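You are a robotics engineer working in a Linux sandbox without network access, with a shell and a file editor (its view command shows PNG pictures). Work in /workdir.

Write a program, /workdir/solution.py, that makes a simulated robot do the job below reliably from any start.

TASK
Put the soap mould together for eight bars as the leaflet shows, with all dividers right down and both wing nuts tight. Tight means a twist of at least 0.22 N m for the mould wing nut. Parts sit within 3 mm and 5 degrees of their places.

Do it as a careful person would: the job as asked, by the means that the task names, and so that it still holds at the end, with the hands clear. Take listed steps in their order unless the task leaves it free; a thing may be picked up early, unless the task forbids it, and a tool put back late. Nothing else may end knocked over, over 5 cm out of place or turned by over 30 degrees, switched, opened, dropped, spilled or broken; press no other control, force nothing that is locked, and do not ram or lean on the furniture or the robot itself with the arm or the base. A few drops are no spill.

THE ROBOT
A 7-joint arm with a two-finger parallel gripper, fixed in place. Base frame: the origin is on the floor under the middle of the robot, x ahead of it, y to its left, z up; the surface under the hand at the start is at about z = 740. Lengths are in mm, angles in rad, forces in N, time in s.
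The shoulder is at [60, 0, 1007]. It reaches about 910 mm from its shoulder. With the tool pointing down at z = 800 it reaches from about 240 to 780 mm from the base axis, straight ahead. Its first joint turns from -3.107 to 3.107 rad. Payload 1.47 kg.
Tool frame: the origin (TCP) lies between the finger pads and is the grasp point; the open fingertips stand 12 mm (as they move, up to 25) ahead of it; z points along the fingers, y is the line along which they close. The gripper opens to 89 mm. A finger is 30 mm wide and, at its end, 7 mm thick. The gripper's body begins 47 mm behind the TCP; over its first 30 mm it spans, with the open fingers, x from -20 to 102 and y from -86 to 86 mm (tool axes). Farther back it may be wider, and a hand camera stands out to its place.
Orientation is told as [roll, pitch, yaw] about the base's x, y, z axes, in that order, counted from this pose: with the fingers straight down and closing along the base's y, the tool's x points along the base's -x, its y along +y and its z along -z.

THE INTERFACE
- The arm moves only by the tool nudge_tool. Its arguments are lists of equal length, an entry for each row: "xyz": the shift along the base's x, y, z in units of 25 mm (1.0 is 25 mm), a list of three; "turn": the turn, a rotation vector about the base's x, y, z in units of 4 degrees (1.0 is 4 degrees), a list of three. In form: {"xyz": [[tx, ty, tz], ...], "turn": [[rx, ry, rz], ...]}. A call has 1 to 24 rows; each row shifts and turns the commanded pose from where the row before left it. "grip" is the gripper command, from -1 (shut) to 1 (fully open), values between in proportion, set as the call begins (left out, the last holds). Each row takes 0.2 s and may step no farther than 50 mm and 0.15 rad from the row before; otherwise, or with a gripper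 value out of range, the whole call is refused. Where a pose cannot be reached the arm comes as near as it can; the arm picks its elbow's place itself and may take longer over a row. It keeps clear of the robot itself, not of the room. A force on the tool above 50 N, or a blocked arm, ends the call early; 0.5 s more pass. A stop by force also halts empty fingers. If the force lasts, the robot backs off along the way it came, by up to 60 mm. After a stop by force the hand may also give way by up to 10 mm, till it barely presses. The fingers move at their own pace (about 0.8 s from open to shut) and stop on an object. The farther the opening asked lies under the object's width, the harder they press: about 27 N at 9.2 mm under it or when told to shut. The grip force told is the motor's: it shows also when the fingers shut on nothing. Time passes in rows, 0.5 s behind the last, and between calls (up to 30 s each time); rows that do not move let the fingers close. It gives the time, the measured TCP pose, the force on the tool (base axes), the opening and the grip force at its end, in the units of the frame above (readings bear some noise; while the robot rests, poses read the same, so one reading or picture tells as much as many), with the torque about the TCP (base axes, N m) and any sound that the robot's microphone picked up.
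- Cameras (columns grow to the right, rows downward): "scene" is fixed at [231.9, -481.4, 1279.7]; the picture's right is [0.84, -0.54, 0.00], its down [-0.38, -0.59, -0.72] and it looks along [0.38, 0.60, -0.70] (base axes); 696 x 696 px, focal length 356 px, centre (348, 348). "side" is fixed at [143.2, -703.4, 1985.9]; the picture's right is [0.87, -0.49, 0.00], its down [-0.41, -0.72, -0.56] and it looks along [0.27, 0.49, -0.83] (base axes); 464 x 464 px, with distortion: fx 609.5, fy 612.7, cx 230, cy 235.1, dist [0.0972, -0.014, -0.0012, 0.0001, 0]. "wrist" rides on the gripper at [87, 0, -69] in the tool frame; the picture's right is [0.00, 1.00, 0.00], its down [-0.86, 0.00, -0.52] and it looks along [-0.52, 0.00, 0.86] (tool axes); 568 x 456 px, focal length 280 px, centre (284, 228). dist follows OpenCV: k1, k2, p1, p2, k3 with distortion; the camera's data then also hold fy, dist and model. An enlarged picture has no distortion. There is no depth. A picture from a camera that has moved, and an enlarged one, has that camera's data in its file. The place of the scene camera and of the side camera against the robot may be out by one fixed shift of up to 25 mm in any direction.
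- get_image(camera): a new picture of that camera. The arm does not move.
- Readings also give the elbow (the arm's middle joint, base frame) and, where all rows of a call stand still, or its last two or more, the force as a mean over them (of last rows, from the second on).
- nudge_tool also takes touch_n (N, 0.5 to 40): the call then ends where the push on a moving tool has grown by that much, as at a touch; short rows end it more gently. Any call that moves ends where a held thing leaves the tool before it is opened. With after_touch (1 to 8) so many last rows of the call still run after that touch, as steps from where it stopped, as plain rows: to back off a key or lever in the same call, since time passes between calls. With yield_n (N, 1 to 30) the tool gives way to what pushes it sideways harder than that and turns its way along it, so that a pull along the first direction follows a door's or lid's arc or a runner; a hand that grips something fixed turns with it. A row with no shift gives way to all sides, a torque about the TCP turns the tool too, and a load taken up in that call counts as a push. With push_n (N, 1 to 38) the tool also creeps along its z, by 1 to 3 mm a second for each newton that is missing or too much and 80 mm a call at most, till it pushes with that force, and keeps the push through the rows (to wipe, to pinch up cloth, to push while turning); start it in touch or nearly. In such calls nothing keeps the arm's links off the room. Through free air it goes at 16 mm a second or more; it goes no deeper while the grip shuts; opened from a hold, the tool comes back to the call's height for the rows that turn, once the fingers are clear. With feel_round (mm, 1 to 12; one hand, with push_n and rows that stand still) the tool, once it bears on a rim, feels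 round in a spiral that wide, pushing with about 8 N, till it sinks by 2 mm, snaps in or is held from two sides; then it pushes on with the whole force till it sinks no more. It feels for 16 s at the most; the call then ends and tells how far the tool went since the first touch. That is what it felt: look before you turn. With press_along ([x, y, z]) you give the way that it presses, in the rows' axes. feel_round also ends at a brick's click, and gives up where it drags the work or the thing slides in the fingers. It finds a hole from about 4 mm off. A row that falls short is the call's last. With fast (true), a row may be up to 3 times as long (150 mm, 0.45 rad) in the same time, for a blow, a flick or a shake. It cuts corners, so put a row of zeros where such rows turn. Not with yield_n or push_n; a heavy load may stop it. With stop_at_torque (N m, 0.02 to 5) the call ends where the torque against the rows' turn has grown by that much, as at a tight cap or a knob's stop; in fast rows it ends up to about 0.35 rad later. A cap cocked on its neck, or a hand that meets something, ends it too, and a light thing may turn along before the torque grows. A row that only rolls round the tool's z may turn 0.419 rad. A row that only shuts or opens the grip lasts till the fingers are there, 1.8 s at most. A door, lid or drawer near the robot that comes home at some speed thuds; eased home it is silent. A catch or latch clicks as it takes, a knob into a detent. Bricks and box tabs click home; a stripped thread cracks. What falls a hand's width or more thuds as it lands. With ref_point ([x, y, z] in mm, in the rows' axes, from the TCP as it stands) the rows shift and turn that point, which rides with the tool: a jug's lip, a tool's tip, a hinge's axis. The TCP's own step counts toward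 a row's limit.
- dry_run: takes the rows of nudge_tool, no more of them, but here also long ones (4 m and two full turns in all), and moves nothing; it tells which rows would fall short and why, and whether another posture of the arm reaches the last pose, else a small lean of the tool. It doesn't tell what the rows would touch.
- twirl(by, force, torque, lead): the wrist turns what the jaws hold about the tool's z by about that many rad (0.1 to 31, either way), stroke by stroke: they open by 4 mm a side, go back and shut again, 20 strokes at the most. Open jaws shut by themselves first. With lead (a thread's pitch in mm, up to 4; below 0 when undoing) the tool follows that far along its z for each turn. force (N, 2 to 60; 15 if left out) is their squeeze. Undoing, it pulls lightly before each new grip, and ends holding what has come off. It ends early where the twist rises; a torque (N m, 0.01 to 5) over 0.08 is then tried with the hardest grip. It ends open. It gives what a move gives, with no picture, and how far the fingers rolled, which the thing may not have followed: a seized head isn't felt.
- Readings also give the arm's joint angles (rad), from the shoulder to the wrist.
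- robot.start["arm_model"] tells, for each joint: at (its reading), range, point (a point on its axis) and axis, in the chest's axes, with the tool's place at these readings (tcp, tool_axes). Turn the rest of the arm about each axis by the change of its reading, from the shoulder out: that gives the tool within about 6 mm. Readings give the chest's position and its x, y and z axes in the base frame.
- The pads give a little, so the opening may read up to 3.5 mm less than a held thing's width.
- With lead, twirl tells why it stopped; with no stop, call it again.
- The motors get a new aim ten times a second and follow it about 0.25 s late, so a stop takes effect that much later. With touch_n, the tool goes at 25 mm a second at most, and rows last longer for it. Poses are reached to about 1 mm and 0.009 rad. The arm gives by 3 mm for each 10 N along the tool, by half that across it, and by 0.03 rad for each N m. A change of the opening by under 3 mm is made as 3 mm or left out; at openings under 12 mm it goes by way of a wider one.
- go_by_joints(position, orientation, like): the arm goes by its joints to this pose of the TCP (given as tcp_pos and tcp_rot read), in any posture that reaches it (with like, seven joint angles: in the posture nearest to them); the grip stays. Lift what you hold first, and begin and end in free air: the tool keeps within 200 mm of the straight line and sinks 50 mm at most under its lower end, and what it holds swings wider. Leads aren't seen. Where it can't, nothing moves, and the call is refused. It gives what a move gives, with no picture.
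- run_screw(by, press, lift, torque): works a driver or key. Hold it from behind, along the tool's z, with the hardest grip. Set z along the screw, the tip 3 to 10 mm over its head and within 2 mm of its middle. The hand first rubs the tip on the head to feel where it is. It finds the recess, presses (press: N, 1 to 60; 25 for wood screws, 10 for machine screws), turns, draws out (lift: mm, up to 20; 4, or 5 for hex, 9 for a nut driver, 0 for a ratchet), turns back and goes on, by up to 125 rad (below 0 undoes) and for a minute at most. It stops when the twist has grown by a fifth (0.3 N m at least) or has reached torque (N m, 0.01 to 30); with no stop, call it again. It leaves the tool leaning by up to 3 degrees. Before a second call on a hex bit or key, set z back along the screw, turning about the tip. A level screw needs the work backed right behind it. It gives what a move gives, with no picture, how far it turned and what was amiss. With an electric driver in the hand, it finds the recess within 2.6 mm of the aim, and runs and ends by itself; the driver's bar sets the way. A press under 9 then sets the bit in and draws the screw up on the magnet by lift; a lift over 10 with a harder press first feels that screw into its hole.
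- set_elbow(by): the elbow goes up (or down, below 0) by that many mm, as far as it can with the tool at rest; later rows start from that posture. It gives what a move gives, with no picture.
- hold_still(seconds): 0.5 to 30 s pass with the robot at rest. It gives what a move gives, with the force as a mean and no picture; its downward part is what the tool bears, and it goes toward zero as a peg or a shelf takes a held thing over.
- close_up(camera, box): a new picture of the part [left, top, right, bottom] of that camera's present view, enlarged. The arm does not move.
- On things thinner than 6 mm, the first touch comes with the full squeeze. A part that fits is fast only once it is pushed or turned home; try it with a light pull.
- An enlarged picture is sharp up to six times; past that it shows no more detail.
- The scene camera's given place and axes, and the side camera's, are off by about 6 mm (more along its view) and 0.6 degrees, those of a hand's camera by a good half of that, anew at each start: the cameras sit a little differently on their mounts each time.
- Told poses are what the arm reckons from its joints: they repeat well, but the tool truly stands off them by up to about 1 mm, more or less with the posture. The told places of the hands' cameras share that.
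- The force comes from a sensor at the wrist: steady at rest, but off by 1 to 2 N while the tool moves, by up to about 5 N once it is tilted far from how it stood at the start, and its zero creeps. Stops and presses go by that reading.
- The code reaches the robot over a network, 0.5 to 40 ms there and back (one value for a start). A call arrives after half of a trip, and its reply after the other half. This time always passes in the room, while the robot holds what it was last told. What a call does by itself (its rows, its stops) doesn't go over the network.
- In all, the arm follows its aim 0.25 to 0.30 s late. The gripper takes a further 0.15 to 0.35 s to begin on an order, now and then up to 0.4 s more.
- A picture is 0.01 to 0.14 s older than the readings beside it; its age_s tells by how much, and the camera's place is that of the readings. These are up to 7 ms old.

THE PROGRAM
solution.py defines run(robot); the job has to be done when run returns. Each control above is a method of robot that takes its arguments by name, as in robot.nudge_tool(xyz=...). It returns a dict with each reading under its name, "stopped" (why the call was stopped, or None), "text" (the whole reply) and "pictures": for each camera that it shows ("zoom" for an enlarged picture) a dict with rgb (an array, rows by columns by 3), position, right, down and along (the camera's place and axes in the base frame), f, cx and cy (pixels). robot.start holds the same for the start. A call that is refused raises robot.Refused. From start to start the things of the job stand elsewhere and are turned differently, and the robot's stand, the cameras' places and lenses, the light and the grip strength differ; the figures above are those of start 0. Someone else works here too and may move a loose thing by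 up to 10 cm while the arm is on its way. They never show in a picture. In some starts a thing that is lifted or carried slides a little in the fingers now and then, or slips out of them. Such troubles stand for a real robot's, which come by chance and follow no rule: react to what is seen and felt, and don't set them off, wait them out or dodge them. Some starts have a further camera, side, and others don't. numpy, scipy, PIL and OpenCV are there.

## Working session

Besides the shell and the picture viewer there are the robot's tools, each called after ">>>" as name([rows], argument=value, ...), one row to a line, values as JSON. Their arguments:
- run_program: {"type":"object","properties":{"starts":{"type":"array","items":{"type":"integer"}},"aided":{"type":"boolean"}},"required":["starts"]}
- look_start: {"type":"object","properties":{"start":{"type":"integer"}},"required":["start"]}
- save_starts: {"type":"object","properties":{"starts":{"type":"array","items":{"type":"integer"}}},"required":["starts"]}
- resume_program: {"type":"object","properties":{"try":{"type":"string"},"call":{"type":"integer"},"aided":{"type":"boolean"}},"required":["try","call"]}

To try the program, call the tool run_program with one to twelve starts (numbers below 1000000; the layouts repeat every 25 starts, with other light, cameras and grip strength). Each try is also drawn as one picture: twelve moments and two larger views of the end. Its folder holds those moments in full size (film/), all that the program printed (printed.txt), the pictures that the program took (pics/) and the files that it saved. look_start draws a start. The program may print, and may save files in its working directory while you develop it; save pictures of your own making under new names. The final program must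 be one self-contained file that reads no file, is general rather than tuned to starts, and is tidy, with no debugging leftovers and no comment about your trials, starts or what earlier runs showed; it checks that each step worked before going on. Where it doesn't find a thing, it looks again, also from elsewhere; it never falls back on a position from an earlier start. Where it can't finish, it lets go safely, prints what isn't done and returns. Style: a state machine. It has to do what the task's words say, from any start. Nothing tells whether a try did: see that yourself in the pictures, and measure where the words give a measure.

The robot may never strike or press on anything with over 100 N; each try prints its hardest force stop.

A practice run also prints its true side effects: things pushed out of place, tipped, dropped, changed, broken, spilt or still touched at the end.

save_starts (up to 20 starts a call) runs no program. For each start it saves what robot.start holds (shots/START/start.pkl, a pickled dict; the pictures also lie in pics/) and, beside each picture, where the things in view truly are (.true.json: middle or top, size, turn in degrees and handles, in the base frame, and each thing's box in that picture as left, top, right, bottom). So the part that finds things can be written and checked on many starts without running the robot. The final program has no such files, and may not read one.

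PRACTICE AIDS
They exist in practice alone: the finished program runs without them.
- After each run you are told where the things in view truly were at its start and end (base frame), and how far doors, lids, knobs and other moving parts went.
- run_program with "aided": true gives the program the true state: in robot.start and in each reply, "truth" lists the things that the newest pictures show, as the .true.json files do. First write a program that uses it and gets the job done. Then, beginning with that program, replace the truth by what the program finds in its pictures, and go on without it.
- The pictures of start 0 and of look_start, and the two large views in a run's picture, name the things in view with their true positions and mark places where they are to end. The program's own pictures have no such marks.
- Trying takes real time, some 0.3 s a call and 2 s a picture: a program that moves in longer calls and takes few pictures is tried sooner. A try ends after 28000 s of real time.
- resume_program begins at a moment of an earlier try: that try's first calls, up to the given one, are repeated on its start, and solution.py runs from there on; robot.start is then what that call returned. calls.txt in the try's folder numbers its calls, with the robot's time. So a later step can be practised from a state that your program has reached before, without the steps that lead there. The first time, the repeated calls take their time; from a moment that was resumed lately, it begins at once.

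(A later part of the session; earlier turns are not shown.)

```bash
cd /workdir && cat src/c_fit.py src/d_find.py
```

```text
# ---------------------------------------------------------------- pictures and edge fitting

KEY_CHANNEL = {"wood": (1.0, 0.2, -0.35), "dull wood": (1.3, 0.0, -0.8), "white": (0.2, 0.3, 0.5),
               "teal": (-1.2, 0.9, 0.7)}
EDGE_GLOW = 0.8


def ramp(values, zero, one):
    return np.clip((values - zero) / (one - zero), 0, 1)


class View:
    """One picture of the wrist camera, with the pose of the tool."""

    def __init__(self, picture, tool, opening):
        self.f, self.cx, self.cy = picture["f"], picture["cx"], picture["cy"]
        rgb = np.asarray(picture["rgb"], np.float32)
        if picture.get("dist") is not None:
            given = np.array([[self.f, 0, self.cx - 0.5], [0, picture.get("fy", self.f), self.cy - 0.5], [0, 0, 1]])
            ideal = given.copy()
            ideal[1, 1] = self.f
            rgb = cv2.undistort(rgb, given, np.array(picture["dist"], float), None, ideal)
        self.rgb = rgb
        self.height, self.width = rgb.shape[:2]
        self.tool, self.opening = tool, opening
        self._keys = {}

    def key(self, colour):
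        """The picture in the one channel that shows a part's lit face best."""
        if colour not in self._keys:
            self._keys[colour] = cv2.GaussianBlur(self.rgb @ np.float32(KEY_CHANNEL[colour]), (0, 0), 0.7)
        return self._keys[colour]

    def grey(self):
        """The commonest dull colour, which from above is that of the table."""
        colours = self.rgb[::3, ::3].reshape(-1, 3)
        total = colours.sum(axis=1)
        dull = colours[(np.ptp(colours, axis=1) < 0.12 * total) & (total > 150) & (total < 570)]
        return np.median(dull, axis=0) if len(dull) else np.float32((110, 110, 110))

    def likeness(self, colour):
        """From 0 to 1, how well each pixel fits a part's colour."""
        if colour == "printed white":
            return cv2.morphologyEx(self.likeness("white"), cv2.MORPH_CLOSE, np.ones((13, 13), np.uint8))
        red, green, blue = np.moveaxis(cv2.GaussianBlur(self.rgb, (0, 0), 0.6) / self.grey(), -1, 0)
        total = red + green + blue + 0.1
        warm, yellow = (red - green) / total, (green - blue) / total
        if colour == "white":
            return ramp(total, 3.8, 4.7) * ramp(np.abs(warm + yellow), 0.1, 0.06)
        if colour == "teal":
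            return ramp(warm, -0.03, -0.06) * ramp(yellow, 0.02, 0)
        if colour == "brass":
            return ramp(yellow - 0.5 * np.abs(warm), 0.1, 0.14) * ramp(total, 0.8, 1.4)
        return ramp(yellow, 0.02, 0.045) * ramp(warm, 0, 0.02) * ramp(yellow - 0.55 * warm, 0, 0.015)

    def pixels(self, in_camera):
        depth = np.maximum(in_camera[..., 2:], 1e-3)
        return self.f * in_camera[..., :2] / depth + (self.cx - 0.5, self.cy - 0.5)

    def inside(self, pixels, margin=0):
        return np.all((pixels > margin) & (pixels < (self.width - 1 - margin, self.height - 1 - margin)), axis=-1)

    def frame_of(self, body):
        return self.tool @ body.pose if body.held else body.frame


def first_hit(starts, rays, frame, solids):
    """After how many of its own lengths each ray meets one of the boxes, which are given in `frame`."""
    starts, rays = apply(inv(frame), starts)[..., None, None, :], (rays @ frame[:3, :3])[..., None, None, :]
    cuts = (solids - starts) / np.where(np.abs(rays) < 1e-9, 1e-9, rays)
    enter, leave = cuts.min(axis=-2).max(axis=-1), cuts.max(axis=-2).min(axis=-1)
    return np.where((enter < leave) & (leave > 0), enter, np.inf).min(axis=-1)


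def hidden(points, eye, frame, solids):
    return first_hit(eye, points - eye, frame, solids) < 1


def sample(image, pixels):
    pixels = np.float32(pixels)
    return cv2.remap(image, pixels[..., 0], pixels[..., 1], cv2.INTER_LINEAR, borderMode=cv2.BORDER_REPLICATE)


def nudged(frame, change):
    return frame @ pose(change[:3], rot(change[3:]))


def change_between(frame, other):
    step = inv(frame) @ other
    return np.r_[step[:3, 3], rot_vector(step[:3, :3])]


def slack(x, y, z, roll, pitch, yaw):
    """How far a pose may be off along and round its own axes (mm and degrees)."""
    return np.array([x, y, z, roll * DEG, pitch * DEG, yaw * DEG])


@dataclass
class Match:
    """How many of a body's edge points were in sight and how many were found; `ends` counts the crosswise ones."""
    seen: int = 0
    found: float = 0.0
    ends: float = 0.0

    @property
    def share(self):
        return self.found / max(self.seen, 1)

    @property
    def merit(self):
        return 2 * self.found - self.seen + 2 * self.ends

    @property
    def convincing(self):
        return self.seen > 15 and self.share > 0.7


class Eye:
    """The wrist camera: fits the edges of known shapes to its pictures."""

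    def __init__(self, picture, tool):
        axes = np.array([picture["right"], picture["down"], picture["along"]], float).T
        self.mount = inv(tool) @ pose(picture["position"], Rotation.from_matrix(axes).as_matrix())

    def camera(self, view):
        return view.tool @ self.mount

    def project(self, view, points):
        return view.pixels(apply(inv(self.camera(view)), points))

    def rays(self, view, pixels):
        """The rays through the pixels, each reaching 1 mm along the camera's view."""
        plane = (np.asarray(pixels, float) - (view.cx - 0.5, view.cy - 0.5)) / view.f
        return np.concatenate([plane, np.ones(plane.shape[:-1] + (1,))], axis=-1) @ self.camera(view)[:3, :3].T

    def on_level(self, view, pixels, z):
        """Where the rays through the pixels meet the height z."""
        eye, rays = self.camera(view)[:3, 3], self.rays(view, pixels)
        return eye + rays * (z - eye[2]) / rays[..., 2:]

    def edges_in_sight(self, view, camera, body, others):
        """Edge points of the body's upward faces that the camera sees, and the way out of the face there."""
        frame, shape = view.frame_of(body), body.shape
        axes, eye = frame[:3, :3], camera[:3, 3]
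        a_is_up = shape.face_a @ axes[2] > shape.face_b @ axes[2]
        lit = np.where(a_is_up[:, None], shape.face_a, shape.face_b) @ axes.T
        out = np.where(a_is_up[:, None], shape.face_b, shape.face_a) @ axes.T
        points = apply(frame, shape.points)
        level = np.abs(np.sum(lit * (points - apply(frame, shape.middle)), axis=1))
        outermost = level > np.abs(lit @ axes) @ shape.size / 2 - 0.1
        keep = (lit[:, 2] > 0.42) & outermost & (np.sum(lit * unit(eye - points), axis=1) > 0.15)
        in_camera = apply(inv(camera), points)
        keep &= (in_camera[:, 2] > 20) & view.inside(view.pixels(in_camera), 4)
        index = np.flatnonzero(keep)
        blockers = [(view.frame_of(other), other.shape.solids) for other in others if other is not body]
        blockers.append((view.tool, finger_boxes(view.opening) + box(-1, 1, -0.3, 0.3, -1, 1)))
        for step in (-1.0, 1.2):
            for blocker in blockers + [(frame, shape.solids)]:
                if len(index):
                    index = index[~hidden(points[index] + 0.3 * lit[index] + step * out[index], eye, *blocker)]
        return points[index], shape.ways[index] @ axes.T, out[index]

    def measure(self, view, camera, body, others, reach):
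        """Looks across each edge, `reach` mm to either side, for the step from the lit face to its surroundings."""
        points, ways, out = self.edges_in_sight(view, camera, body, others)
        if not len(points):
            return None
        to_camera = inv(camera)
        in_camera = apply(to_camera, points)
        pixels = view.pixels(in_camera)
        along = unit(view.pixels(apply(to_camera, points + 0.5 * ways)) - pixels)
        across = along[:, ::-1] * (1, -1)
        outward = np.sum(across * (view.pixels(apply(to_camera, points + 0.5 * out)) - pixels), axis=1)
        across *= np.sign(outward)[:, None]
        scale = view.f / in_camera[:, 2]
        span = np.maximum(reach * scale, 2.0)
        steps = np.arange(-math.ceil(span.max()) - 2, math.ceil(span.max()) + 2.1, 0.5)
        line = pixels[:, None] + across[:, None] * steps[None, :, None]
        image = view.key(body.shape.colour)
        profile = sum(sample(image, line + along[:, None] * side) for side in (-0.8, 0, 0.8)) / 3
        fall = np.zeros_like(profile)
        fall[:, 2:-2] = (profile[:, :-4] - profile[:, 4:]) / 2
        peak = (fall >= np.roll(fall, 1, 1)) & (fall > np.roll(fall, -1, 1)) & (np.abs(steps) <= span[:, None])
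        merit = np.where(peak, np.sqrt(np.maximum(fall, 0)) * np.exp(-0.5 * (steps / span[:, None]) ** 2), 0)
        best = np.clip(merit.argmax(axis=1), 1, len(steps) - 2)
        before, at, after = (fall[np.arange(len(best)), best + k] for k in (-1, 0, 1))
        offset = steps[best] + 0.25 * (before - after) / np.minimum(before - 2 * at + after, -1e-6)
        strength = np.where(merit.max(axis=1) > 0, np.clip((at - 1.5) / 5, 0, 1), 0)
        slope = np.c_[across, -np.sum(across * in_camera[:, :2], axis=1) / in_camera[:, 2]] * scale[:, None]
        crosswise = np.abs(ways @ view.frame_of(body)[:3, 0]) < 0.5
        return (points, in_camera, slope, 2 * np.abs(outward),
                (np.where(strength > 0, offset, 0), strength, scale, crosswise))

    def fit(self, views, free, others=(), reaches=(3, 1.5, 0.8, 0.6), mount_slack=None):
        """Moves the bodies in `free` (each with its slack) onto their edges in the views.

        With `mount_slack` the camera's seat on the hand is fitted too. Gives a Match for each body.
        """
        bodies = list(free)
        everything = bodies + [body for body in others if body not in free]
        first_view = len(bodies) + 1
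        drift = slack(0.25, 0.25, 0.25, 0.03, 0.03, 0.03) if len(views) > 1 else np.full(6, 1e-6)
        slacks = np.concatenate([free[body] for body in bodies]
                                + [np.full(6, 1e-6) if mount_slack is None else mount_slack] + [drift] * len(views))
        priors = [body.pose.copy() for body in bodies] + [self.mount.copy()] + [np.eye(4)] * len(views)
        state = [frame.copy() for frame in priors]
        matches = {}
        for reach in reaches:
            samples = []
            for v, view in enumerate(views):
                camera = view.tool @ state[len(bodies)] @ state[first_view + v]
                for b, body in enumerate(bodies):
                    measured = self.measure(view, camera, body, everything, reach)
                    if measured is None:
                        continue
                    points, in_camera, slope, widening, readings = measured
                    by_camera = -np.c_[slope, np.cross(in_camera, slope)]
                    row = np.zeros((len(points), len(state), 6))
                    for mover in {body, body.carrier} & set(bodies):
                        frame = view.frame_of(mover)
                        in_body = slope @ camera[:3, :3].T @ frame[:3, :3]
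                        row[:, bodies.index(mover)] = np.c_[in_body, np.cross(apply(inv(frame), points), in_body)]
                    row[:, len(bodies)] = by_camera
                    row[:, first_view + v] = 0 if body.held else by_camera
                    glow = np.outer(EDGE_GLOW * np.hypot(1, 0.4 * widening), np.eye(len(bodies))[b])
                    samples.append((np.c_[row.reshape(len(points), -1) * slacks, glow],
                                    np.full(len(points), b), *readings))
            if not samples:
                return {body: Match() for body in bodies}
            rows, owners, offsets, weights, scales, crosswise = map(np.concatenate, zip(*samples))
            so_far = np.concatenate([change_between(*pair) for pair in zip(priors, state)]) / slacks
            so_far, noise, rest = np.r_[so_far, np.zeros(len(bodies))], np.hypot(0.35, 0.15 * scales), offsets
            for tolerance in (1.0, 0.7, 0.5, 0.35, 0.25, 0.25):
                limit = np.maximum(tolerance * reach * scales, 1.2 * noise)
                weight = weights / (1 + (rest / limit) ** 2) ** 2 / (2 * noise) ** 2
                step = np.linalg.solve(rows.T @ (rows * weight[:, None]) + np.eye(len(so_far)),
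                                       rows.T @ (weight * offsets) - so_far)
                rest = offsets - rows @ step
            changes = (step[:len(slacks)] * slacks).reshape(-1, 6)
            state = [nudged(frame, change) for frame, change in zip(state, changes)]
            found = ramp(weights, 0, 0.4) * (np.abs(rest) < 2.5 * noise)
            for b, body in enumerate(bodies):
                body.pose, own = state[b], owners == b
                matches[body] = Match(int(own.sum()), found[own].sum(), found[own & crosswise].sum())
        if mount_slack is not None:
            self.mount = state[len(bodies)]
        return matches

    def best_fit(self, views, body, starts, freedom, others, reaches):
        """Fits the body from each of several poses and leaves it at the one that matches best."""
        trials = []
        for start in starts:
            body.pose = start
            trials.append((self.fit(views, {body: freedom}, others, reaches)[body], body.pose))
        match, body.pose = max(trials, key=lambda trial: trial[0].merit)
        return match


# ---------------------------------------------------------------- finding things on the table

HALF_TURN = spin(EZ * math.pi)


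def outline_mask(eye, view, frame, solids, grow=0):
    """The pixels that the boxes cover."""
    mask = np.zeros((view.height, view.width), np.uint8)
    to_camera = inv(eye.camera(view)) @ frame
    for solid in grown(solids, grow):
        points = apply(to_camera, corners(solid))
        if points[:, 2].max() > 10:
            points[:, 2] = np.maximum(points[:, 2], 10)
            cv2.fillConvexPoly(mask, cv2.convexHull(np.int32(np.round(view.pixels(points)))), 1)
    return mask > 0


def skin(solids, spacing=16.0):
    """Points over the faces of the boxes."""
    points = []
    for low, high in solids:
        grid = np.array(list(itertools.product(*(np.linspace(a, b, math.ceil((b - a) / spacing) + 1)
                                                 for a, b in zip(low, high)))))
        points.append(grid[np.any((grid == low) | (grid == high), axis=1)])
    return np.concatenate(points)


class Relief:
    """The height of the known things over a grid on the table."""
    CELL, ORIGIN, CELLS = 3.0, np.array([0.0, -900.0]), (400, 600)

    def __init__(self, bodies, grow=0.0):
        self.heights = np.full(self.CELLS, TABLE_Z)
        for body in bodies:
            for solid in grown(body.shape.hull, grow):
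                low, high = np.sort(self.cell_of(apply(body.frame, corners(solid))), axis=0)[[0, -1]]
                window = tuple(slice(first, last + 1) for first, last in zip(low, high))
                places = self.ORIGIN + self.CELL * np.moveaxis(np.mgrid[window], 0, -1)
                tops = 2000 - first_hit(np.dstack([places, np.full(places.shape[:2], 2000)]), -EZ, body.frame, solid[None])
                self.heights[window] = np.maximum(self.heights[window], tops)

    def cell_of(self, points):
        return np.clip(np.int32((points[..., :2] - self.ORIGIN) / self.CELL + 0.5), 0, np.subtract(self.CELLS, 1))

    def under(self, points):
        cells = self.cell_of(points)
        return self.heights[cells[..., 0], cells[..., 1]]


@dataclass
class Attitude:
    """A way to rest: the turn that brings a face up, that face's heights, and the span of its roll, pitch and yaw."""
    face: np.ndarray
    heights: tuple
    spans: tuple = (0.0, 0.0, math.pi)
    angles: tuple = (0.0, 0.0, 0.0)


class Search:
    """Looks in several views for a part's upper face: a rectangle of its colour, brighter than what is round it."""

    def __init__(self, eye, views, known):
        self.eye, self.views, self.known = eye, views, []
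        self.random = np.random.default_rng(len(known))
        self.depths = [np.where(outline_mask(eye, view, view.tool, np.r_[finger_boxes(view.opening), HAND_BOXES[:1]], 3),
                                0, 3000).astype(np.float32) for view in views]
        self.covers = [np.full(depth.shape, "", "U5") for depth in self.depths]
        self.add(*known)

    def add(self, *bodies):
        """Takes bodies as known: they hide what is behind them and account for their own colour."""
        self.known += bodies
        self.relief = Relief(self.known, -1.0)
        for body, (view, depth, cover) in itertools.product(bodies, zip(self.views, self.depths, self.covers)):
            rows, columns = np.nonzero(outline_mask(self.eye, view, body.frame, body.shape.hull, 3))
            start, rays = self.eye.camera(view)[:3, 3], self.eye.rays(view, np.c_[columns, rows])
            depth[rows, columns] = np.minimum(depth[rows, columns], first_hit(start, rays, body.frame, body.shape.hull))
            cover[rows, columns] = body.shape.colour.split()[-1]

    def layers(self, colour):
        """For each view: the key channel, the colour's likeness, its part that is not accounted for, and depth."""
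        for view, depth, cover in zip(self.views, self.depths, self.covers):
            like = view.likeness(colour)
            key = view.key(colour) / view.grey().mean() if colour in KEY_CHANNEL else like
            yield np.float32(np.dstack([key, like, like * (cover != colour.split()[-1]), depth]))

    def readings(self, layers, points):
        """What each view's layers hold at a table of points, and which of these the view shows."""
        for view, layer in zip(self.views, layers):
            to_camera = np.float32(inv(self.eye.camera(view)))
            in_camera = (points.reshape(-1, 3) @ to_camera[:3, :3].T + to_camera[:3, 3]).reshape(points.shape)
            values = cv2.remap(layer, np.float32(view.pixels(in_camera)), None, cv2.INTER_LINEAR)
            yield values, in_camera[..., 2] < values[..., 3] + 4

    def presence(self, layers, points, own_colour=0.0):
        """How surely the views show the colour at the points, counting less where known things have it."""
        total, count = 0.0, 0.5
        for values, shown in self.readings(layers, points):
            total, count = total + shown * (values[..., 2] + own_colour * (values[..., 1] - values[..., 2])), count + shown
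        return total / count

    def scores(self, layers, size, centres, axes, blur):
        """How well rectangles with these centres and axes fit; `blur` is how far their edges may be off."""
        spread = np.linspace(-0.44, 0.44, 6)
        rim = np.array([(x, side / 2, 0) for side in (-1, 1) for x in spread]
                       + [(side / 2, y, 0) for side in (-1, 1) for y in (-0.25, 0.25)])
        out = np.trunc(2 * rim)
        local = np.r_[rim * size - out * np.minimum(blur, size / 2), rim * size + out * (blur + 0.7)]
        points = np.float32(centres[:, None] + local @ np.swapaxes(axes, 1, 2))
        total, count = 0.0, 0.5
        for values, shown in self.readings(layers, points):
            (inside, outside), shown = np.split(values, 2, axis=1), np.logical_and(*np.split(shown, 2, axis=1))
            step = np.clip(5 * (inside[..., 0] - outside[..., 0]), -0.5, 1)
            total = total + shown * (inside[..., 1] * (0.6 * step + 0.3) + 0.4 * inside[..., 2] - 0.3)
            count = count + shown
        spine = points[:, :len(rim)] - 0.8 * size[2] * axes[:, None, :, 2]
        sunk = np.mean(np.clip((self.relief.under(spine) - spine[..., 2] - 3) / 6, 0, 1), axis=1)
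        return (total / count) @ np.r_[np.full(12, 0.7 / 12), np.full(4, 0.3 / 4)] - 0.5 * sunk

    def rectangles(self, shape, attitude, area):
        """The likeliest poses of the shape in this attitude, with their scores."""
        layers, random = list(self.layers(shape.colour)), self.random
        size = np.abs(attitude.face @ shape.size)
        spans = np.array(attitude.spans)
        places = np.float32(random.uniform(np.r_[area[0], attitude.heights[0]], np.r_[area[1], attitude.heights[1]],
                                           (600, 600, 3)))
        odds = (self.presence(layers, places, 0.5) ** 4).ravel() + 1e-9
        centres = places.reshape(-1, 3)[random.choice(odds.size, 20000, p=odds / odds.sum(dtype=float))]
        angles = random.uniform(-spans, spans, centres.shape) * random.random((len(centres), 1)) ** (1, 1, 0)
        for blur, count in ((5, 400), (5, 300), (4, 300), (4, 200), (3, 200), (3, 100), (2, 100), (2, 100), (1.5, 40)):
            axes = Rotation.from_euler("xyz", angles + attitude.angles).as_matrix()
            scores = self.scores(layers, size, centres, axes, blur)
            order = np.argsort(-scores)
            niches = np.round(np.c_[centres / (4 * blur), wrap(angles[:, 2], math.pi) / 0.15])[order]
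            best = order[np.sort(np.unique(niches, axis=0, return_index=True)[1])[:count]]
            results = [(scores[k], pose(centres[k], axes[k])) for k in best]
            parents = np.repeat(best, 4000 // len(best))
            stride = blur * random.random((len(parents), 1)) * (np.diff(parents, prepend=-1) == 0)[:, None]
            moves = random.normal(size=(len(parents), 3)) * stride * (4, 1, 2)
            centres = centres[parents] + np.einsum("nij,nj->ni", axes[parents], moves)
            centres[:, 2] = np.clip(centres[:, 2], *attitude.heights)
            angles = angles[parents] + random.normal(size=(len(parents), 3)) * stride * (5, 4, 2) / size[[1, 0, 0]]
            angles[:, :2] = np.clip(angles[:, :2], -spans[:2], spans[:2])
        to_shape = shift(z=-size[2] / 2) @ pose(axes=attitude.face) @ shift(*-shape.middle)
        return [(score, frame @ to_shape) for score, frame in results]

    def brass_spots(self, area):
        """Places where the views agree on brass that lies on top of the known things, the surest first."""
        places = np.moveaxis(np.mgrid[area[0][0]:area[1][0]:3, area[0][1]:area[1][1]:3, :1], 0, -1)[:, :, 0]
        places[..., 2] = self.relief.under(places) + NUT.middle[2]
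        amount = cv2.GaussianBlur(np.float32(self.presence(list(self.layers("brass")), np.float32(places))), (0, 0), 2.5)
        peaks = (amount == ndimage.maximum_filter(amount, 15)) & (amount > 0.05)
        return sorted(zip(amount[peaks], places[peaks]), key=lambda spot: -spot[0])
```

```bash
cd /workdir && cat src/d_nut.py src/f_plan_nut.py dev/hooks.py dev/util.py dev/x10.py
```

```text
# ---------------------------------------------------------------- the wing nuts in pictures

LYING = spin(EX * math.pi / 2)


def brass(view, grey):
    """From 0 to 1, how surely each pixel is brass; `grey` is the table's colour in this light."""
    red, green, blue = np.moveaxis(cv2.GaussianBlur(view.rgb, (0, 0), 1.0) * (grey.mean() / grey), -1, 0)
    return np.clip(((green - blue) / (red + green + blue + 30) - 0.05) / 0.05, 0, 1)


def set_down(frame, level):
    """The nut's pose, raised or lowered until it rests on the level."""
    return shift(z=level - apply(frame, np.concatenate(NUT_PIECES))[:, 2].min()) @ frame


class NutOutline:
    """Compares the outline of a nut at some pose with the brass in a few enlarged views."""
    SHRINK = 6

    def __init__(self, eye, views, grey, others):
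        self.eye, self.views, self.targets, self.valid = eye, views, [], []
        for view in views:
            covered = outline_mask(eye, view, view.tool, finger_boxes(view.opening + 0.6))
            for body in others:
                if "wood" in body.shape.colour:
                    covered |= outline_mask(eye, view, body.frame, body.shape.bounds[None], 1) & ~np.any(
                        [outline_mask(eye, view, bar.frame, bar.shape.bounds[None], -1.5)
                         for bar in others if bar.shape is BAR] + [np.zeros_like(covered)], axis=0)
            metal = brass(view, grey)
            glare = (metal < 0.9) & (view.rgb[..., 1] > 215)
            self.valid.append(np.float32(~covered & ~glare))
            self.targets.append(self.coarse(metal * self.valid[-1]))

    def coarse(self, image):
        small = cv2.resize(image, None, fx=1 / self.SHRINK, fy=1 / self.SHRINK, interpolation=cv2.INTER_AREA)
        return cv2.GaussianBlur(small, (0, 0), 1.0)

    def drawn(self, nut):
        for view, valid in zip(self.views, self.valid):
            image = np.zeros(valid.shape, np.uint8)
            for piece in NUT_PIECES:
                pixels = self.eye.project(view, apply(view.frame_of(nut), piece)).clip(-4000, 4000)
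                cv2.fillConvexPoly(image, cv2.convexHull(np.int32(np.round(16 * pixels))), 255, cv2.LINE_AA, 4)
            yield self.coarse(image * valid / 255)

    def agreement(self, nut):
        """The share that the drawn outline and the brass next to it have in common."""
        common = either = 1e-6
        for image, target in zip(self.drawn(nut), self.targets):
            target = target * cv2.dilate(np.uint8(image > 0.3), np.ones((13, 13), np.uint8))
            common, either = common + np.minimum(image, target).sum(), either + np.maximum(image, target).sum()
        return common / either * (either > 30)

    def fit(self, nut, freedom, level=None):
        """Moves the nut onto the brass, within `freedom`; with `level` it stays at rest on that height."""
        start = nut.pose @ shift(*NUT.middle)

        def errors(change):
            nut.pose = nudged(start, change * freedom) @ shift(*-NUT.middle)
            if level is not None:
                nut.pose = set_down(nut.pose, level)
            return np.concatenate([0.5 * change] + [(image - target).ravel()
                                                    for image, target in zip(self.drawn(nut), self.targets)])

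        def slopes(change):
            steps = np.diag(np.minimum(slack(0.25, 0.25, 0.25, 1.5, 1.5, 1.5) / freedom, 1))
            return np.array([(errors(change + step) - errors(change - step)) / (2 * step.sum()) for step in steps]).T

        errors(optimize.least_squares(errors, np.zeros(6), slopes, xtol=0.01, ftol=0.002, max_nfev=14).x)
        return self.agreement(nut)

    def search(self, nut, level):
        """Tries the nut lying and standing, turned every way, at the brass nearest to its last known place."""
        labels, count = ndimage.label(self.targets[0] > 0.5)
        blobs = [np.argwhere(labels == k + 1) for k in range(count)]
        places = [self.eye.on_level(self.views[0], (blob.mean(axis=0)[::-1] + 0.5) * self.SHRINK, level + 8)
                  for blob in blobs if len(blob) > 25]
        if not places:
            return 0.0
        place = min(places, key=lambda point: norm(point - apply(nut.pose, NUT.middle)))
        trials = [Body(NUT, set_down(flat_pose(*place, yaw) @ attitude @ shift(*-NUT.middle), level))
                  for attitude, sweep in ((LYING, 360), (np.eye(4), 180)) for yaw in np.arange(0, sweep, 20) * DEG]
        trials = sorted(trials, key=self.agreement)[-3:]
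        shares = [self.fit(trial, slack(4, 4, 4, 6, 12, 12), level) for trial in trials]
        nut.pose = trials[int(np.argmax(shares))].pose
        return max(shares)


# ---------------------------------------------------------------- planning for the wing nuts

STAND_UP_PITCH = 63 * DEG


@dataclass
class NutGrasp:
    """How a nut is taken, and what for: "screw" it on, "stand" it up or "shift" it to a free spot."""
    tool: np.ndarray
    width: float
    purpose: str

    @property
    def opening(self):
        return self.width + 10


def stands(frame):
    return frame[2, 2] > math.cos(12 * DEG)


def nut_grasps(frame):
    """Ways to take a nut from where it rests, with their cost."""
    level = apply(frame, np.concatenate(NUT_PIECES))[:, 2].min()
    if stands(frame):
        holds = [(EY, 5.0, 2 * HUB_RADIUS), (EX, TIP_HEIGHT, WING_SPAN)]
    else:
        holds = [(EZ, NUT.middle[2], NUT.size[2])]
        if abs(frame[2, 0]) < 0.2:
            holds.append((EX, TIP_HEIGHT, WING_SPAN))
    for (across, height, width), flip, pitch, roll, aside in itertools.product(
            holds, (-1, 1), (0, -3, -10, 10, -20, 20, -30, 30), (0, -7, 7), (0, -7, 7)):
        closing, point = frame[:3, :3] @ across, apply(frame, (0, 0, height))
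        axes = tool_axes(math.atan2(closing[1], closing[0]) + flip * math.pi / 2, pitch * DEG, roll * DEG)
        purpose, cost = "shift", 6 + abs(aside)
        if across is EY and pitch == roll == aside == 0:
            purpose, cost = "screw", 0
        elif across is EX and aside < 0 and -10 <= pitch <= 0 and axes[:, 0] @ frame[:3, 2] > 0.9:
            purpose, cost = "stand", 0
        tool = pose(point - axes @ (aside, 0, fingertip_reach(width)), axes)
        lowest = apply(tool, corners(box(-15.5, 15.5, -width / 2 - 12, width / 2 + 12, 0, fingertip_reach(width))))
        depth = (lowest[:, 2].min() - level - 1.0) / -axes[2, 2]
        if depth > 2.5:
            yield cost + abs(pitch + 2) / 6 + abs(roll) / 4, NutGrasp(tool @ shift(z=depth), width, purpose)


def plan_nut_grasp(arm, nut, things, like=None):
    """The best way to take the nut, or None; a way `like` an earlier one is preferred."""
    around = [thing for thing in things if thing not in (nut, TABLE)]
    options = [(cost + strain(arm, grasp.tool, 40) + (0 if like is None else gap(like, grasp.tool)[1] / 3), grasp)
               for cost, grasp in nut_grasps(nut.pose)]
    for cost, grasp in sorted(options, key=lambda option: option[0]):
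        if cost < math.inf and min(hand_clearance(shift(z=rise) @ grasp.tool, grasp.opening, around)
                                   for rise in (0, 30)) > 1.5:
            return grasp
    return None


def plan_nut_rest(arm, nut, purpose, things):
    """The tool's pose that sets the held nut down on a free spot: tipped up onto its hub, or level."""
    around = [thing for thing in things if thing not in (nut, TABLE)]
    here, options = arm.aim @ nut.pose, []
    for bearing, distance, turn in itertools.product(np.arange(-50, 51, 5) * DEG, (440, 500, 560), (0, -1.5, 1.5)):
        spot = arm.shoulder + distance * np.array([math.cos(bearing), math.sin(bearing), 0])
        if purpose == "stand":
            rest = pose(spot, tool_axes(bearing, STAND_UP_PITCH) @ nut.pose[:3, :3])
        elif here[2, 2] > 0.7:
            rest = flat_pose(*spot, bearing + turn)
        else:
            rest = flat_pose(*spot, bearing + turn + math.pi / 2) @ LYING @ (HALF_TURN if here[2, 1] < 0 else np.eye(4))
        tool = set_down(rest, TABLE_Z) @ inv(nut.pose)
        room = min(hand_clearance(tool, 60, around),
                   *(separation(tool @ nut.pose, NUT.solids, thing.frame, thing.shape.solids) - 30 for thing in around))
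        if room > 10:
            options.append((strain(arm, tool, 40) + abs(turn) + norm(spot[:2] - here[:2, 3]) / 200
                            + max(0, 60 - room) / 10, tool))
    cost, tool = min(options, key=lambda option: option[0], default=(math.inf, None))
    return tool if cost < math.inf else None



# ======== dev hooks
import pickle, traceback, time
np.set_printoptions(precision=2, suppress=True, linewidth=200)
LOG=open('log.txt','w'); VIEWS=[]; CALLS=[0]
def log(*a): LOG.write("\n"+" ".join(map(str,a))); LOG.flush()
G0=0
def desc(T):
    r=Rotation.from_matrix(T[:3,:3]).as_euler('xyz')/DEG
    return '[%.2f %.2f %.2f | %.2f %.2f %.2f]'%(*T[:3,3],*r)
class Spy:
    def __init__(s,robot): s.r=robot; s.start=robot.start; s.Refused=robot.Refused; s.truth=robot.start.get('truth'); s.all={}; s.note(robot.start)
    def note(s,r):
        if r.get('truth'):
            s.truth=r['truth']
            for t in r['truth']: s.all[(t['name'],tuple(t['centre']))]=t
    def __getattr__(s,n):
        if n.startswith('__'): raise AttributeError(n)
        f=getattr(s.r,n)
        def g(**k):
            CALLS[0]+=1; r=f(**k); s.note(r)
            if 'tcp_pos' in r:
                o=' '.join('%s=%s'%(a[:5],round(b,2) if isinstance(b,float) else b) for a,b in k.items() if a not in('xyz','turn','like','position','orientation'))
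                st=r['stopped'] or ''; st='TOUCH'+st.split()[3] if 'force on the tool changed' in st else 'TORQ'+st.split()[3] if 'torque grew' in st else st
                LOG.write('\n #%d %s%s %s p %.1f %.1f %.1f F %.1f %.1f %.1f M %.2f %.2f %.2f o%.1f %s'%(CALLS[0],n[0],len(k.get('xyz',[])) or '',o,*r['tcp_pos'],*r['force'],*r['wrist_torque'],r['opening'],st)+' '.join(l for l in r['text'].split('\n') if 'ound' in l or 'short' in l))
            return r
        return g
_follow=Arm.follow
def follow(self,*a,**k):
    r=_follow(self,*a,**k); LOG.write(' e %.1f %.1f %.1f'%tuple((self.tool-self.aim)[:3,3])); return r
Arm.follow=follow
_look=Arm.look
def look(self,window=None):
    v=_look(self,window); v.n=len(VIEWS); VIEWS.append(v); v.call=CALLS[0]; return v
Arm.look=look
_fit=Eye.fit
def fit(self,views,free,others=(),*a,**k):
    before={b:b.pose.copy() for b in free}
    m=_fit(self,views,free,others,*a,**k)
    if not getattr(self,'quiet',0):
        log('  fit v%s'%[v.n for v in views],'; '.join('%s%s %d/%d e%d d%s'%(ab(b.shape),'*' if b.held else '',m[b].found,m[b].seen,m[b].ends,change_between(before[b],b.pose)*[1,1,1,57.3,57.3,57.3]) for b in free if free[b].max()>1e-5))
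        for v in views: v.bodies=[(b.shape.name,v.frame_of(b).copy()) for b in list(free)]; v.mount=self.mount.copy()
    return m
Eye.fit=fit
def ab(sh): return ''.join(w[0] for w in sh.name.split()).upper()
_best=Eye.best_fit
def best_fit(self,views,body,*a):
    self.quiet=1; b=body.pose.copy(); m=_best(self,views,body,*a); self.quiet=0
    log('  best v%s'%[v.n for v in views],ab(body.shape),'%d/%d e%d'%(m.found,m.seen,m.ends),desc(body.pose),'d%s'%(change_between(b,body.pose)*[1,1,1,57.3,57.3,57.3]))
    for v in views: v.bodies=[(body.shape.name,v.frame_of(body).copy())]; v.mount=self.mount.copy()
    return m
Eye.best_fit=best_fit
_rect=Search.rectangles
def rect(self,shape,att,area):
    r=_rect(self,shape,att,area); log('  rect',ab(shape),'%.2f'%r[0][0],desc(r[0][1])); return r
Search.rectangles=rect
import builtins,warnings; warnings.simplefilter('ignore')
def print(*a): builtins.print(*a); log('!!',*a)
SH={'long mould side':SIDE,'short mould end':END,'long divider':LONG_DIVIDER,'cross divider':CROSS_DIVIDER,'teal clamp bar':BAR}
for _n in ('fit','search'):
    def _mk(f,n):
        def g(self,nut,*a):
            self.depth=getattr(self,'depth',0)+1; r=f(self,nut,*a); self.depth-=1
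            if not self.depth:
                log('  nut',n,[v.n for v in self.views],'%.2f'%r,desc(nut.pose),'held' if nut.held else '')
                for v in self.views: v.bodies=[('wing nut',v.frame_of(nut).copy())]; v.mount=self.eye.mount.copy()
            return r
        return g
    setattr(NutOutline,_n,_mk(getattr(NutOutline,_n),_n))
G=globals()
class Pk(pickle.Pickler):
    def persistent_id(s,o):
        if isinstance(o,Spy): return 'ROBOT'
        if isinstance(o,(Shape,Body,type)):
            for k,v in G.items():
                if v is o and (not isinstance(o,type) or o.__module__==Spy.__module__): return k
class Un(pickle.Unpickler):
    def persistent_load(s,k): return s.robot if k=='ROBOT' else G[k]
STATES=[]
def wrap_states():
    import inspect,re
    src=open(__file__).read() if '__file__' in G else open('solution.py').read()
    names=set(re.findall(r'(?:return|else|state =|state,) self\.(\w+)(?![\w(.\[])',src))
    for name,f in list(vars(Job).items()):
        if callable(f) and name in names:
            def mk(f,name):
                def g(self):
                    log('==',name,'#%d'%CALLS[0],*([ab(self.plan.part.shape),'c%.1f'%self.plan.grasp.cost,'seat' if self.plan.seat else desc(self.plan.rest)] if name=='approach' else ['excess %.1f'%self.excess] if name=='release' else []))
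                    if name in CK: Pk(open('ck_%d_%s.pkl'%(CALLS[0],name),'wb')).dump(self)
                    return f(self)
                g.__name__=name
                return g
            setattr(Job,name,mk(f,name))
CK=('choose','study_nut','screw','carry_nut','search','recover','carry'); RESUME=None
def dump():
    def small(v):
        d={k:x for k,x in vars(v).items() if k not in('_keys','rgb')}; d['png']=cv2.imencode('.png',np.clip(v.rgb,0,255).astype(np.uint8))[1]; return d
    pickle.dump([small(v) for v in VIEWS],open('views.pkl','wb'))
def run(robot):
    wrap_states(); t0=time.process_time()
    if RESUME:
        u=Un(open(RESUME,'rb')); u.robot=Spy(robot); job=u.load(); n,st=RESUME.split('ck_')[-1][:-4].split('_',1); CALLS[0]=int(n); job.survey=getattr(job,st)
    else: job=Job(Spy(robot))
    try: job.run()
    except Exception: log(traceback.format_exc()); print(traceback.format_exc()[-400:])
    for s in job.seats:
        if s.part: log(s.name,desc(inv(s.pose)@s.part.pose))
    log('cpu',time.process_time()-t0); dump()
import glob, pickle, sys, time
exec(''.join(open(f).read() for f in sorted(glob.glob('/workdir/src/[a-y]_*.py'))))
np.set_printoptions(precision=2, suppress=True, linewidth=200)
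def old_views(run):
    P=pickle.load(open(run+'/pics.pkl','rb'))
    out=[]
    for p in P:
        v=View(p,pose(p['p'],p['R']),p['opening'] or 88.8); v.tag=p['tag']; v.pic={k:x for k,x in p.items() if k!='rgb'}; out.append(v)
    return out
def draw(eye,view,bodies,k=2,others=()):
    im=cv2.resize(np.clip(view.rgb,0,255).astype(np.uint8),None,fx=k,fy=k,interpolation=cv2.INTER_CUBIC)
    for b in bodies:
        pts,_,_=eye.edges_in_sight(view,eye.camera(view),b,list(bodies)+list(others))
        for u in eye.project(view,pts):
            cv2.circle(im,tuple(np.round(((u+.5)*k-.5)*8).astype(int)),8,(255,0,0),-1,cv2.LINE_AA,3)
    return im
def desc(T):
    r=Rotation.from_matrix(T[:3,:3]).as_euler('xyz')/DEG
    return '[%.2f %.2f %.2f | %.2f %.2f %.2f]'%(*T[:3,3],*r)
sys.path.insert(0,'/workdir')
from pk import mont
import os; os.chdir("/workdir")
def load_survey(run):
    V,mount,truth=pickle.load(open(run+'/survey.pkl','rb'))
    eye=Eye.__new__(Eye); eye.mount=mount
    T={}
    for t in truth+[t for v in V for t in (v[3] or [])]: T[(t['name'],tuple(t['centre']))]=t
    return eye,[View(*v[:3]) for v in V],list(T.values())
def truth_calibrate(eye,V,T):
    t=[t for t in T if t['name']=='soap mould base'][0]
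    b=Body(BASE,flat_pose(*t['centre'][:2],761,t['yaw']*DEG))
    eye.fit(V,{b:slack(.1,.1,.1,.05,.05,1)},reaches=(9,7,5,3,2,1.5),mount_slack=slack(4,4,4,.4,.4,.4))
    return b
ALL={s.name:s for s in (BASE,SIDE,END,LONG_DIVIDER,CROSS_DIVIDER,BAR,NUT)}
def load_views(run):
    out=[]
    for d in pickle.load(open(run+'/views.pkl','rb')):
        v=View.__new__(View); v.__dict__.update(d); v._keys={}
        v.rgb=np.float32(cv2.imdecode(d['png'],1) if 'png' in d else d['rgb']); out.append(v)
    return out
def show(v,k=1,marks=True):
    im=cv2.resize(np.clip(v.rgb,0,255).astype(np.uint8),None,fx=k,fy=k,interpolation=cv2.INTER_CUBIC)
    if marks and hasattr(v,'bodies'):
        eye=Eye.__new__(Eye); eye.mount=v.mount; B=[Body(ALL[n],p) for n,p in v.bodies]
        for b in B:
            if b.shape is NUT:
                for p in NUT_PIECES: cv2.polylines(im,[cv2.convexHull(np.int32(k*eye.project(v,apply(b.pose,p))))],True,(255,0,0))
                continue
            pts,_,_=eye.edges_in_sight(v,eye.camera(v),b,B)
            for u in eye.project(v,pts): cv2.circle(im,tuple(np.round(((u+.5)*k-.5)*8).astype(int)),7,(255,0,0),-1,cv2.LINE_AA,3)
    return im
RESUME='/workdir/runs/018_start4/ck_527_choose.pkl'
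def choose(self):
    arm=self.arm; rack=[r for r in self.fixtures if r.shape is LONG_RACK][0]; log(desc(rack.pose))
    arm.grip(88)
    p=apply(rack.pose,(-79,0,0))
    for q,h in ((p,880),(apply(rack.pose,(79,0,0)),880),(rack.pose[:3,3],950)):
        T=self.overhead(q,h,math.pi/2-arm.bearing(q)+ (math.pi if 0 else 0)); self.view_from(T)
    self.view_from(pose(p+(0,-40,75),tool_axes(math.pi/2,50*DEG)))
    for v in VIEWS: v.mount=self.eye.mount; v.rack=rack.pose
Job.choose=choose
```

```bash
cd /workdir && cat runs/*/log.txt | grep -o 'o[0-9.]* [a-z].*' | cut -d' ' -f2- | sed -e 's/ e -\?[0-9].*//' -e 's/[0-9.]\+/N/g' | sort | uniq -c | sort -rn | head -20; cat dev/sub.py; ls runs | tr '\n' ' '
```

```text
   1999 gN 
    183 gN stopped in row N: the force on the tool changed by as much as was asked; the commanded pose now lies on the row's line, as far along as the tool got
     22 right down
      4 gN stopped in row N: the torque grew by the amount asked; the commanded pose is now the measured one
      2 stopped in row N: the held thing left the tool; the commanded pose is now the measured one
      2 in" % planNpartNshapeNname)
      2 in
      2 gN stopped in row N: the held thing left the tool; the commanded pose is now the measured one
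      1 sides; the commanded pose is now the measured one
      1 gN stopped in row N: it sank and bears again, or is held from two sides; the commanded pose is now the measured one t: N tcp_pos: [N, N, N] tcp_rot: [N, -N, -N] force: [N, N, N] mean force: [-N, -N, N] wrist_torque: [-N, N, N] opening: N gripper_force: N joint angles: [N, -N, -N, N, -N, N, -N] elbow: [-N, -N, N] joints allow a turn about the tool's z of: [N, -N] the tool went since the first touch: [-N, N, -N] chest position: [-N, -N, N] chest axes: [[N, N, N], [N, N, N], [N, N, N]] stopped in row N: it sank and bears again, or is held from two sides; the commanded pose is now the measured one
      1 gN  out of reach, approached as far as the arm can: row N (row N: the arm would meet the robot's body; short by N mm and N rad)
import os; os.chdir('/workdir')
def sub(p,*pairs):
    s=open(p).read()
    for a,b in zip(pairs[::2],pairs[1::2]):
        assert s.count(a)==1,(p,a,s.count(a)); s=s.replace(a,b)
    open(p,'w').write(s)
def cut(p,start,stop,new):
    s=open(p).read(); assert s.count(start)==1,(p,start,s.count(start)); i=s.index(start); j=s.index(stop,i) if stop else len(s)
    open(p,'w').write(s[:i]+new+s[j:])
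002_start0 003_start0 004_start0 005_start0 006_start0 006_start1 006_start10 006_start11 006_start2 006_start3 006_start4 006_start5 006_start6 006_start7 006_start8 006_start9 007_start0 008_start1 009_start2 009_start4 009_start6 009_start7 010_start7 011_start7 012_start0 013_start25 013_start26 013_start27 013_start28 013_start29 013_start30 013_start31 013_start32 013_start33 013_start34 013_start35 013_start36 014_start0 014_start4 015_start0 015_start4 016_start0 017_start0 018_start0 018_start4 019_start0 020_start4 
```

```bash
cd /workdir && W=170 ./lg runs/018_start4 | awk '/== carry_nut/{c++} c==1' | awk '/== study_nut/{exit} {print}' | grep -v 'grip=' | tail -n 75 | cut -c1-120
```

```text
== carry_nut #746
 #747 n24 p 431.0 -192.5 878.7 F 0.4 1.1 -0.7 M -0.16 0.05 0.00 o15.6 
 #748 n24 p 451.7 -53.4 878.8 F 0.6 1.0 -0.8 M -0.15 0.08 -0.01 o15.6 
 #749 n12 p 444.6 14.3 879.1 F 0.3 1.1 -0.6 M -0.17 0.04 -0.01 o15.6 e -0.4 -0.0 -0.3
 #750 s by=100 p 444.7 14.2 879.1 F 0.5 1.0 -0.4 M -0.15 0.07 -0.01 o15.6 
 #751 n1 p 444.7 14.5 867.0 F 0.6 1.2 -0.9 M -0.18 0.08 0.00 o15.6 e -0.3 0.2 0.3
 fit v[135] B 70/115 e12 d[0.11 -0.32 0.51 -0.14 0.13 -0.05]
 fit v[135] B 114/116 e56 d[-0.26 -0.46 -0.11 0 0.01 0.]; LS 84/112 e4 d[-0.02 0.25 -0.03 0 0 -0.04]; LS 75/84 e9 d[0.44
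 nut fit [136] 0.96 [-1.19 0.11 26.75 | 177.22 -3.15 -177.33] held
 #754 n1 p 444.9 13.1 861.6 F 0.5 1.5 -0.8 M -0.23 0.06 -0.01 o15.6 e -0.1 -0.7 0.0
 #755 n12 touch=3 p 445.1 13.3 854.8 F 0.6 1.4 -0.6 M -0.18 0.01 0.00 o15.6 TOUCH12: e 0.0 -0.5 0.0
== start_nut #755
 #756 n20 push_=4 p 444.6 10.9 854.0 F -1.4 1.1 3.1 M -0.12 0.07 0.03 o14.7 e -0.6 0.1 -0.8
 #757 h secon=0.5 p 444.6 10.9 854.0 F -1.5 1.1 2.8 M -0.08 0.06 0.01 o14.7 
 #758 n5 touch=4 p 444.6 10.9 854.1 F -0.3 1.2 -1.1 M -0.11 0.10 -0.02 o14.7 TOUCH5: e 0.0 0.0 0.0
== screw #758
 #760 n1 p 444.7 11.7 850.8 F 0.7 1.3 -0.4 M -0.19 0.08 -0.01 o44.0 e -0.0 -0.3 0.5
 #761 n9 p 445.1 11.4 850.5 F 0.5 1.4 -0.7 M -0.21 0.06 0.00 o44.0 e 0.4 -0.6 0.2
 #763 n16 stop_=0.12 p 445.5 13.6 849.6 F 2.3 5.2 -0.6 M -0.20 0.03 0.03 o14.7 e 0.8 1.6 -0.7
 #765 n1 p 445.1 11.1 850.8 F 0.5 1.3 -0.4 M -0.19 0.06 0.01 o43.6 e 0.2 -1.2 0.5
 #766 n9 p 445.0 11.4 850.7 F 0.6 1.2 -0.8 M -0.19 0.07 -0.01 o43.6 e 0.1 -0.9 0.4
 #768 n16 stop_=0.12 p 445.3 13.2 849.7 F -0.4 4.7 -0.4 M -0.17 -0.01 0.03 o14.7 e 0.4 0.9 -0.6
 #770 n1 p 444.8 11.8 849.9 F 0.4 1.0 -0.4 M -0.15 0.06 0.00 o43.6 e -0.0 -0.7 -0.4
 #771 n9 p 445.1 11.7 850.1 F 0.7 1.4 -0.7 M -0.22 0.10 0.00 o43.6 e 0.3 -0.8 -0.2
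 #773 n16 stop_=0.12 p 445.1 12.6 849.2 F 1.9 4.4 -0.4 M -0.07 -0.03 0.03 o14.7 e 0.3 0.1 -1.1
 #775 n1 p 444.6 12.0 850.3 F 0.8 1.4 -0.7 M -0.22 0.11 0.00 o43.6 e -0.3 -0.7 -0.0
 #776 n9 p 445.1 12.0 850.6 F 0.0 1.1 -0.3 M -0.17 0.01 0.00 o43.6 e 0.2 -0.7 0.3
 #778 n16 stop_=0.12 p 445.0 12.7 849.5 F 2.4 1.2 -3.5 M -0.18 0.03 -0.03 o14.7 e 0.1 0.0 -0.8
 #780 n1 p 444.9 12.8 850.4 F 0.4 1.4 -0.9 M -0.21 0.05 -0.01 o43.6 e -0.2 0.1 0.1
 #781 n9 p 445.3 12.7 850.5 F 0.5 1.1 -0.7 M -0.17 0.07 0.00 o43.6 e 0.2 0.0 0.2
 #783 n16 stop_=0.12 p 444.9 12.1 849.7 F 1.4 1.6 -1.1 M -0.26 0.06 -0.03 o14.7 e -0.2 -0.6 -0.6
 #785 n1 p 445.2 12.3 850.1 F 0.4 1.3 -0.8 M -0.19 0.05 0.00 o44.0 e 0.0 -0.4 -0.2
 #786 n9 p 445.7 12.3 850.6 F 0.4 1.3 -1.0 M -0.20 0.06 -0.01 o44.0 e 0.5 -0.4 0.3
 #788 n16 stop_=0.12 p 445.2 12.3 849.6 F 0.7 1.3 -0.6 M -0.14 0.08 -0.01 o14.7 e 0.0 -0.4 -0.7
 #790 n1 p 445.2 12.3 849.6 F 0.5 1.0 -0.5 M -0.16 0.08 -0.01 o44.0 e -0.2 -0.4 -0.7
 #791 n9 p 445.5 12.0 850.4 F 0.6 1.7 -0.8 M -0.25 0.08 -0.01 o44.0 e 0.1 -0.7 0.1
 #793 n16 stop_=0.12 p 445.0 12.0 849.7 F 1.1 1.8 -0.8 M -0.16 0.16 -0.02 o14.7 e -0.4 -0.7 -0.6
 #795 n1 p 445.0 12.0 849.7 F 0.9 1.3 -0.7 M -0.21 0.13 -0.01 o44.0 e -0.5 -0.7 -0.6
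 #796 n9 p 446.3 12.6 850.1 F 0.3 1.6 -0.7 M -0.25 0.03 -0.01 o44.0 e 0.8 -0.1 -0.2
 #798 n16 stop_=0.12 p 445.0 11.9 849.6 F -0.5 -0.3 -1.1 M -0.36 -0.01 -0.01 o14.7 e -0.5 -0.8 -0.7
 #800 n1 p 445.5 12.0 849.8 F 0.9 1.2 -0.9 M -0.19 0.12 0.00 o44.0 e -0.1 -0.5 -0.5
 #801 n9 p 445.6 12.3 850.3 F 0.7 1.7 -1.3 M -0.26 0.10 -0.01 o44.0 e 0.0 -0.2 -0.0
 #803 n16 stop_=0.12 p 445.1 11.9 849.4 F -2.0 2.8 -1.3 M -0.20 0.00 -0.01 o14.7 e -0.5 -0.6 -0.9
 #805 n1 p 445.6 11.7 849.8 F 0.6 1.3 -0.9 M -0.20 0.08 0.00 o44.0 e 0.1 -0.8 -0.5
 #806 n9 p 445.8 11.4 850.1 F 1.0 1.6 -0.6 M -0.25 0.15 0.00 o44.0 e 0.3 -1.1 -0.2
 #808 n16 stop_=0.12 p 445.2 12.0 849.5 F -1.7 3.1 -1.0 M -0.15 0.13 0.03 o14.7 e -0.3 -0.5 -0.8
 #810 n1 p 445.3 12.2 850.1 F 0.7 1.2 -1.0 M -0.19 0.10 0.00 o44.0 e -0.2 -0.4 -0.2
 #811 n9 p 445.5 11.7 850.2 F 0.4 1.6 -0.9 M -0.23 0.07 -0.01 o44.0 e -0.0 -0.9 -0.1
 #813 n16 stop_=0.12 p 445.1 12.0 849.7 F -0.6 2.0 -1.1 M -0.26 0.13 -0.14 o14.7 TORQ16: e 0.0 0.0 0.0
== tighten #813
 #814 n1 p 445.1 12.0 849.7 F -0.2 1.2 -1.0 M -0.12 0.08 0.11 o14.7 e 0.0 -0.0 0.0
 #815 n1 p 445.1 12.0 849.7 F 0.2 1.3 -0.9 M -0.10 0.08 0.15 o14.7 e 0.1 -0.0 0.0
 #816 n1 p 445.0 12.0 849.7 F 0.4 1.3 -1.0 M -0.06 0.13 0.13 o14.7 e -0.0 -0.1 0.0
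 #817 n1 p 445.0 12.0 849.7 F 0.2 1.5 -1.3 M -0.33 0.08 0.15 o14.7 e 0.0 -0.1 0.0
 #818 n1 p 445.0 12.0 849.7 F 0.1 1.4 -1.1 M -0.14 0.10 0.22 o14.7 e 0.0 -0.1 0.0
 #819 n1 p 445.0 12.0 849.7 F 0.2 1.1 -1.1 M -0.14 0.07 0.12 o14.7 e 0.1 -0.2 0.0
 #820 n1 p 445.0 12.0 849.6 F 0.3 1.5 -0.9 M -0.18 0.12 0.24 o14.7 e 0.1 -0.2 -0.1
 #821 n1 p 445.0 12.0 849.6 F 0.4 1.2 -0.7 M -0.32 0.13 0.17 o14.7 e 0.1 -0.2 -0.1
 #823 n1 p 445.0 12.2 850.4 F 0.8 1.8 -0.7 M -0.27 0.12 0.00 o44.0 e -0.5 -0.4 0.1
 #824 n9 p 446.0 12.6 850.6 F 0.7 1.9 -1.0 M -0.29 0.11 0.00 o44.0 e 0.5 0.0 0.3
 #826 n1 p 445.5 13.0 850.5 F -2.5 2.8 -0.1 M -0.13 0.08 0.27 o14.7 e -0.0 0.4 0.2
 #827 n1 p 445.5 13.0 850.5 F -0.2 1.6 -1.2 M -0.38 0.10 0.21 o14.7 e -0.0 0.4 0.2
 #828 n1 p 445.5 13.0 850.5 F 0.2 1.4 -0.8 M -0.19 0.07 0.26 o14.7 e -0.0 0.4 0.2
 #829 n1 p 445.6 13.0 850.5 F 0.3 1.0 -0.6 M -0.31 0.12 0.35 o15.2 e 0.1 0.4 0.2
 #830 n1 p 445.6 13.0 850.5 F 0.5 1.6 -0.8 M -0.17 0.04 0.33 o15.2 e 0.1 0.4 0.2
 #831 n1 p 445.6 13.0 850.5 F 1.0 1.4 -0.9 M -0.43 0.22 0.36 o15.2 e 0.1 0.4 0.2
 #832 n1 p 445.6 13.0 850.5 F 1.1 1.6 -0.9 M -0.45 0.22 0.21 o15.2 e 0.1 0.4 0.0
 #834 n6 p 445.8 12.6 905.9 F 1.0 1.3 -1.2 M -0.20 0.15 -0.01 o44.0 e 0.3 0.0 0.4
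== choose #835
```

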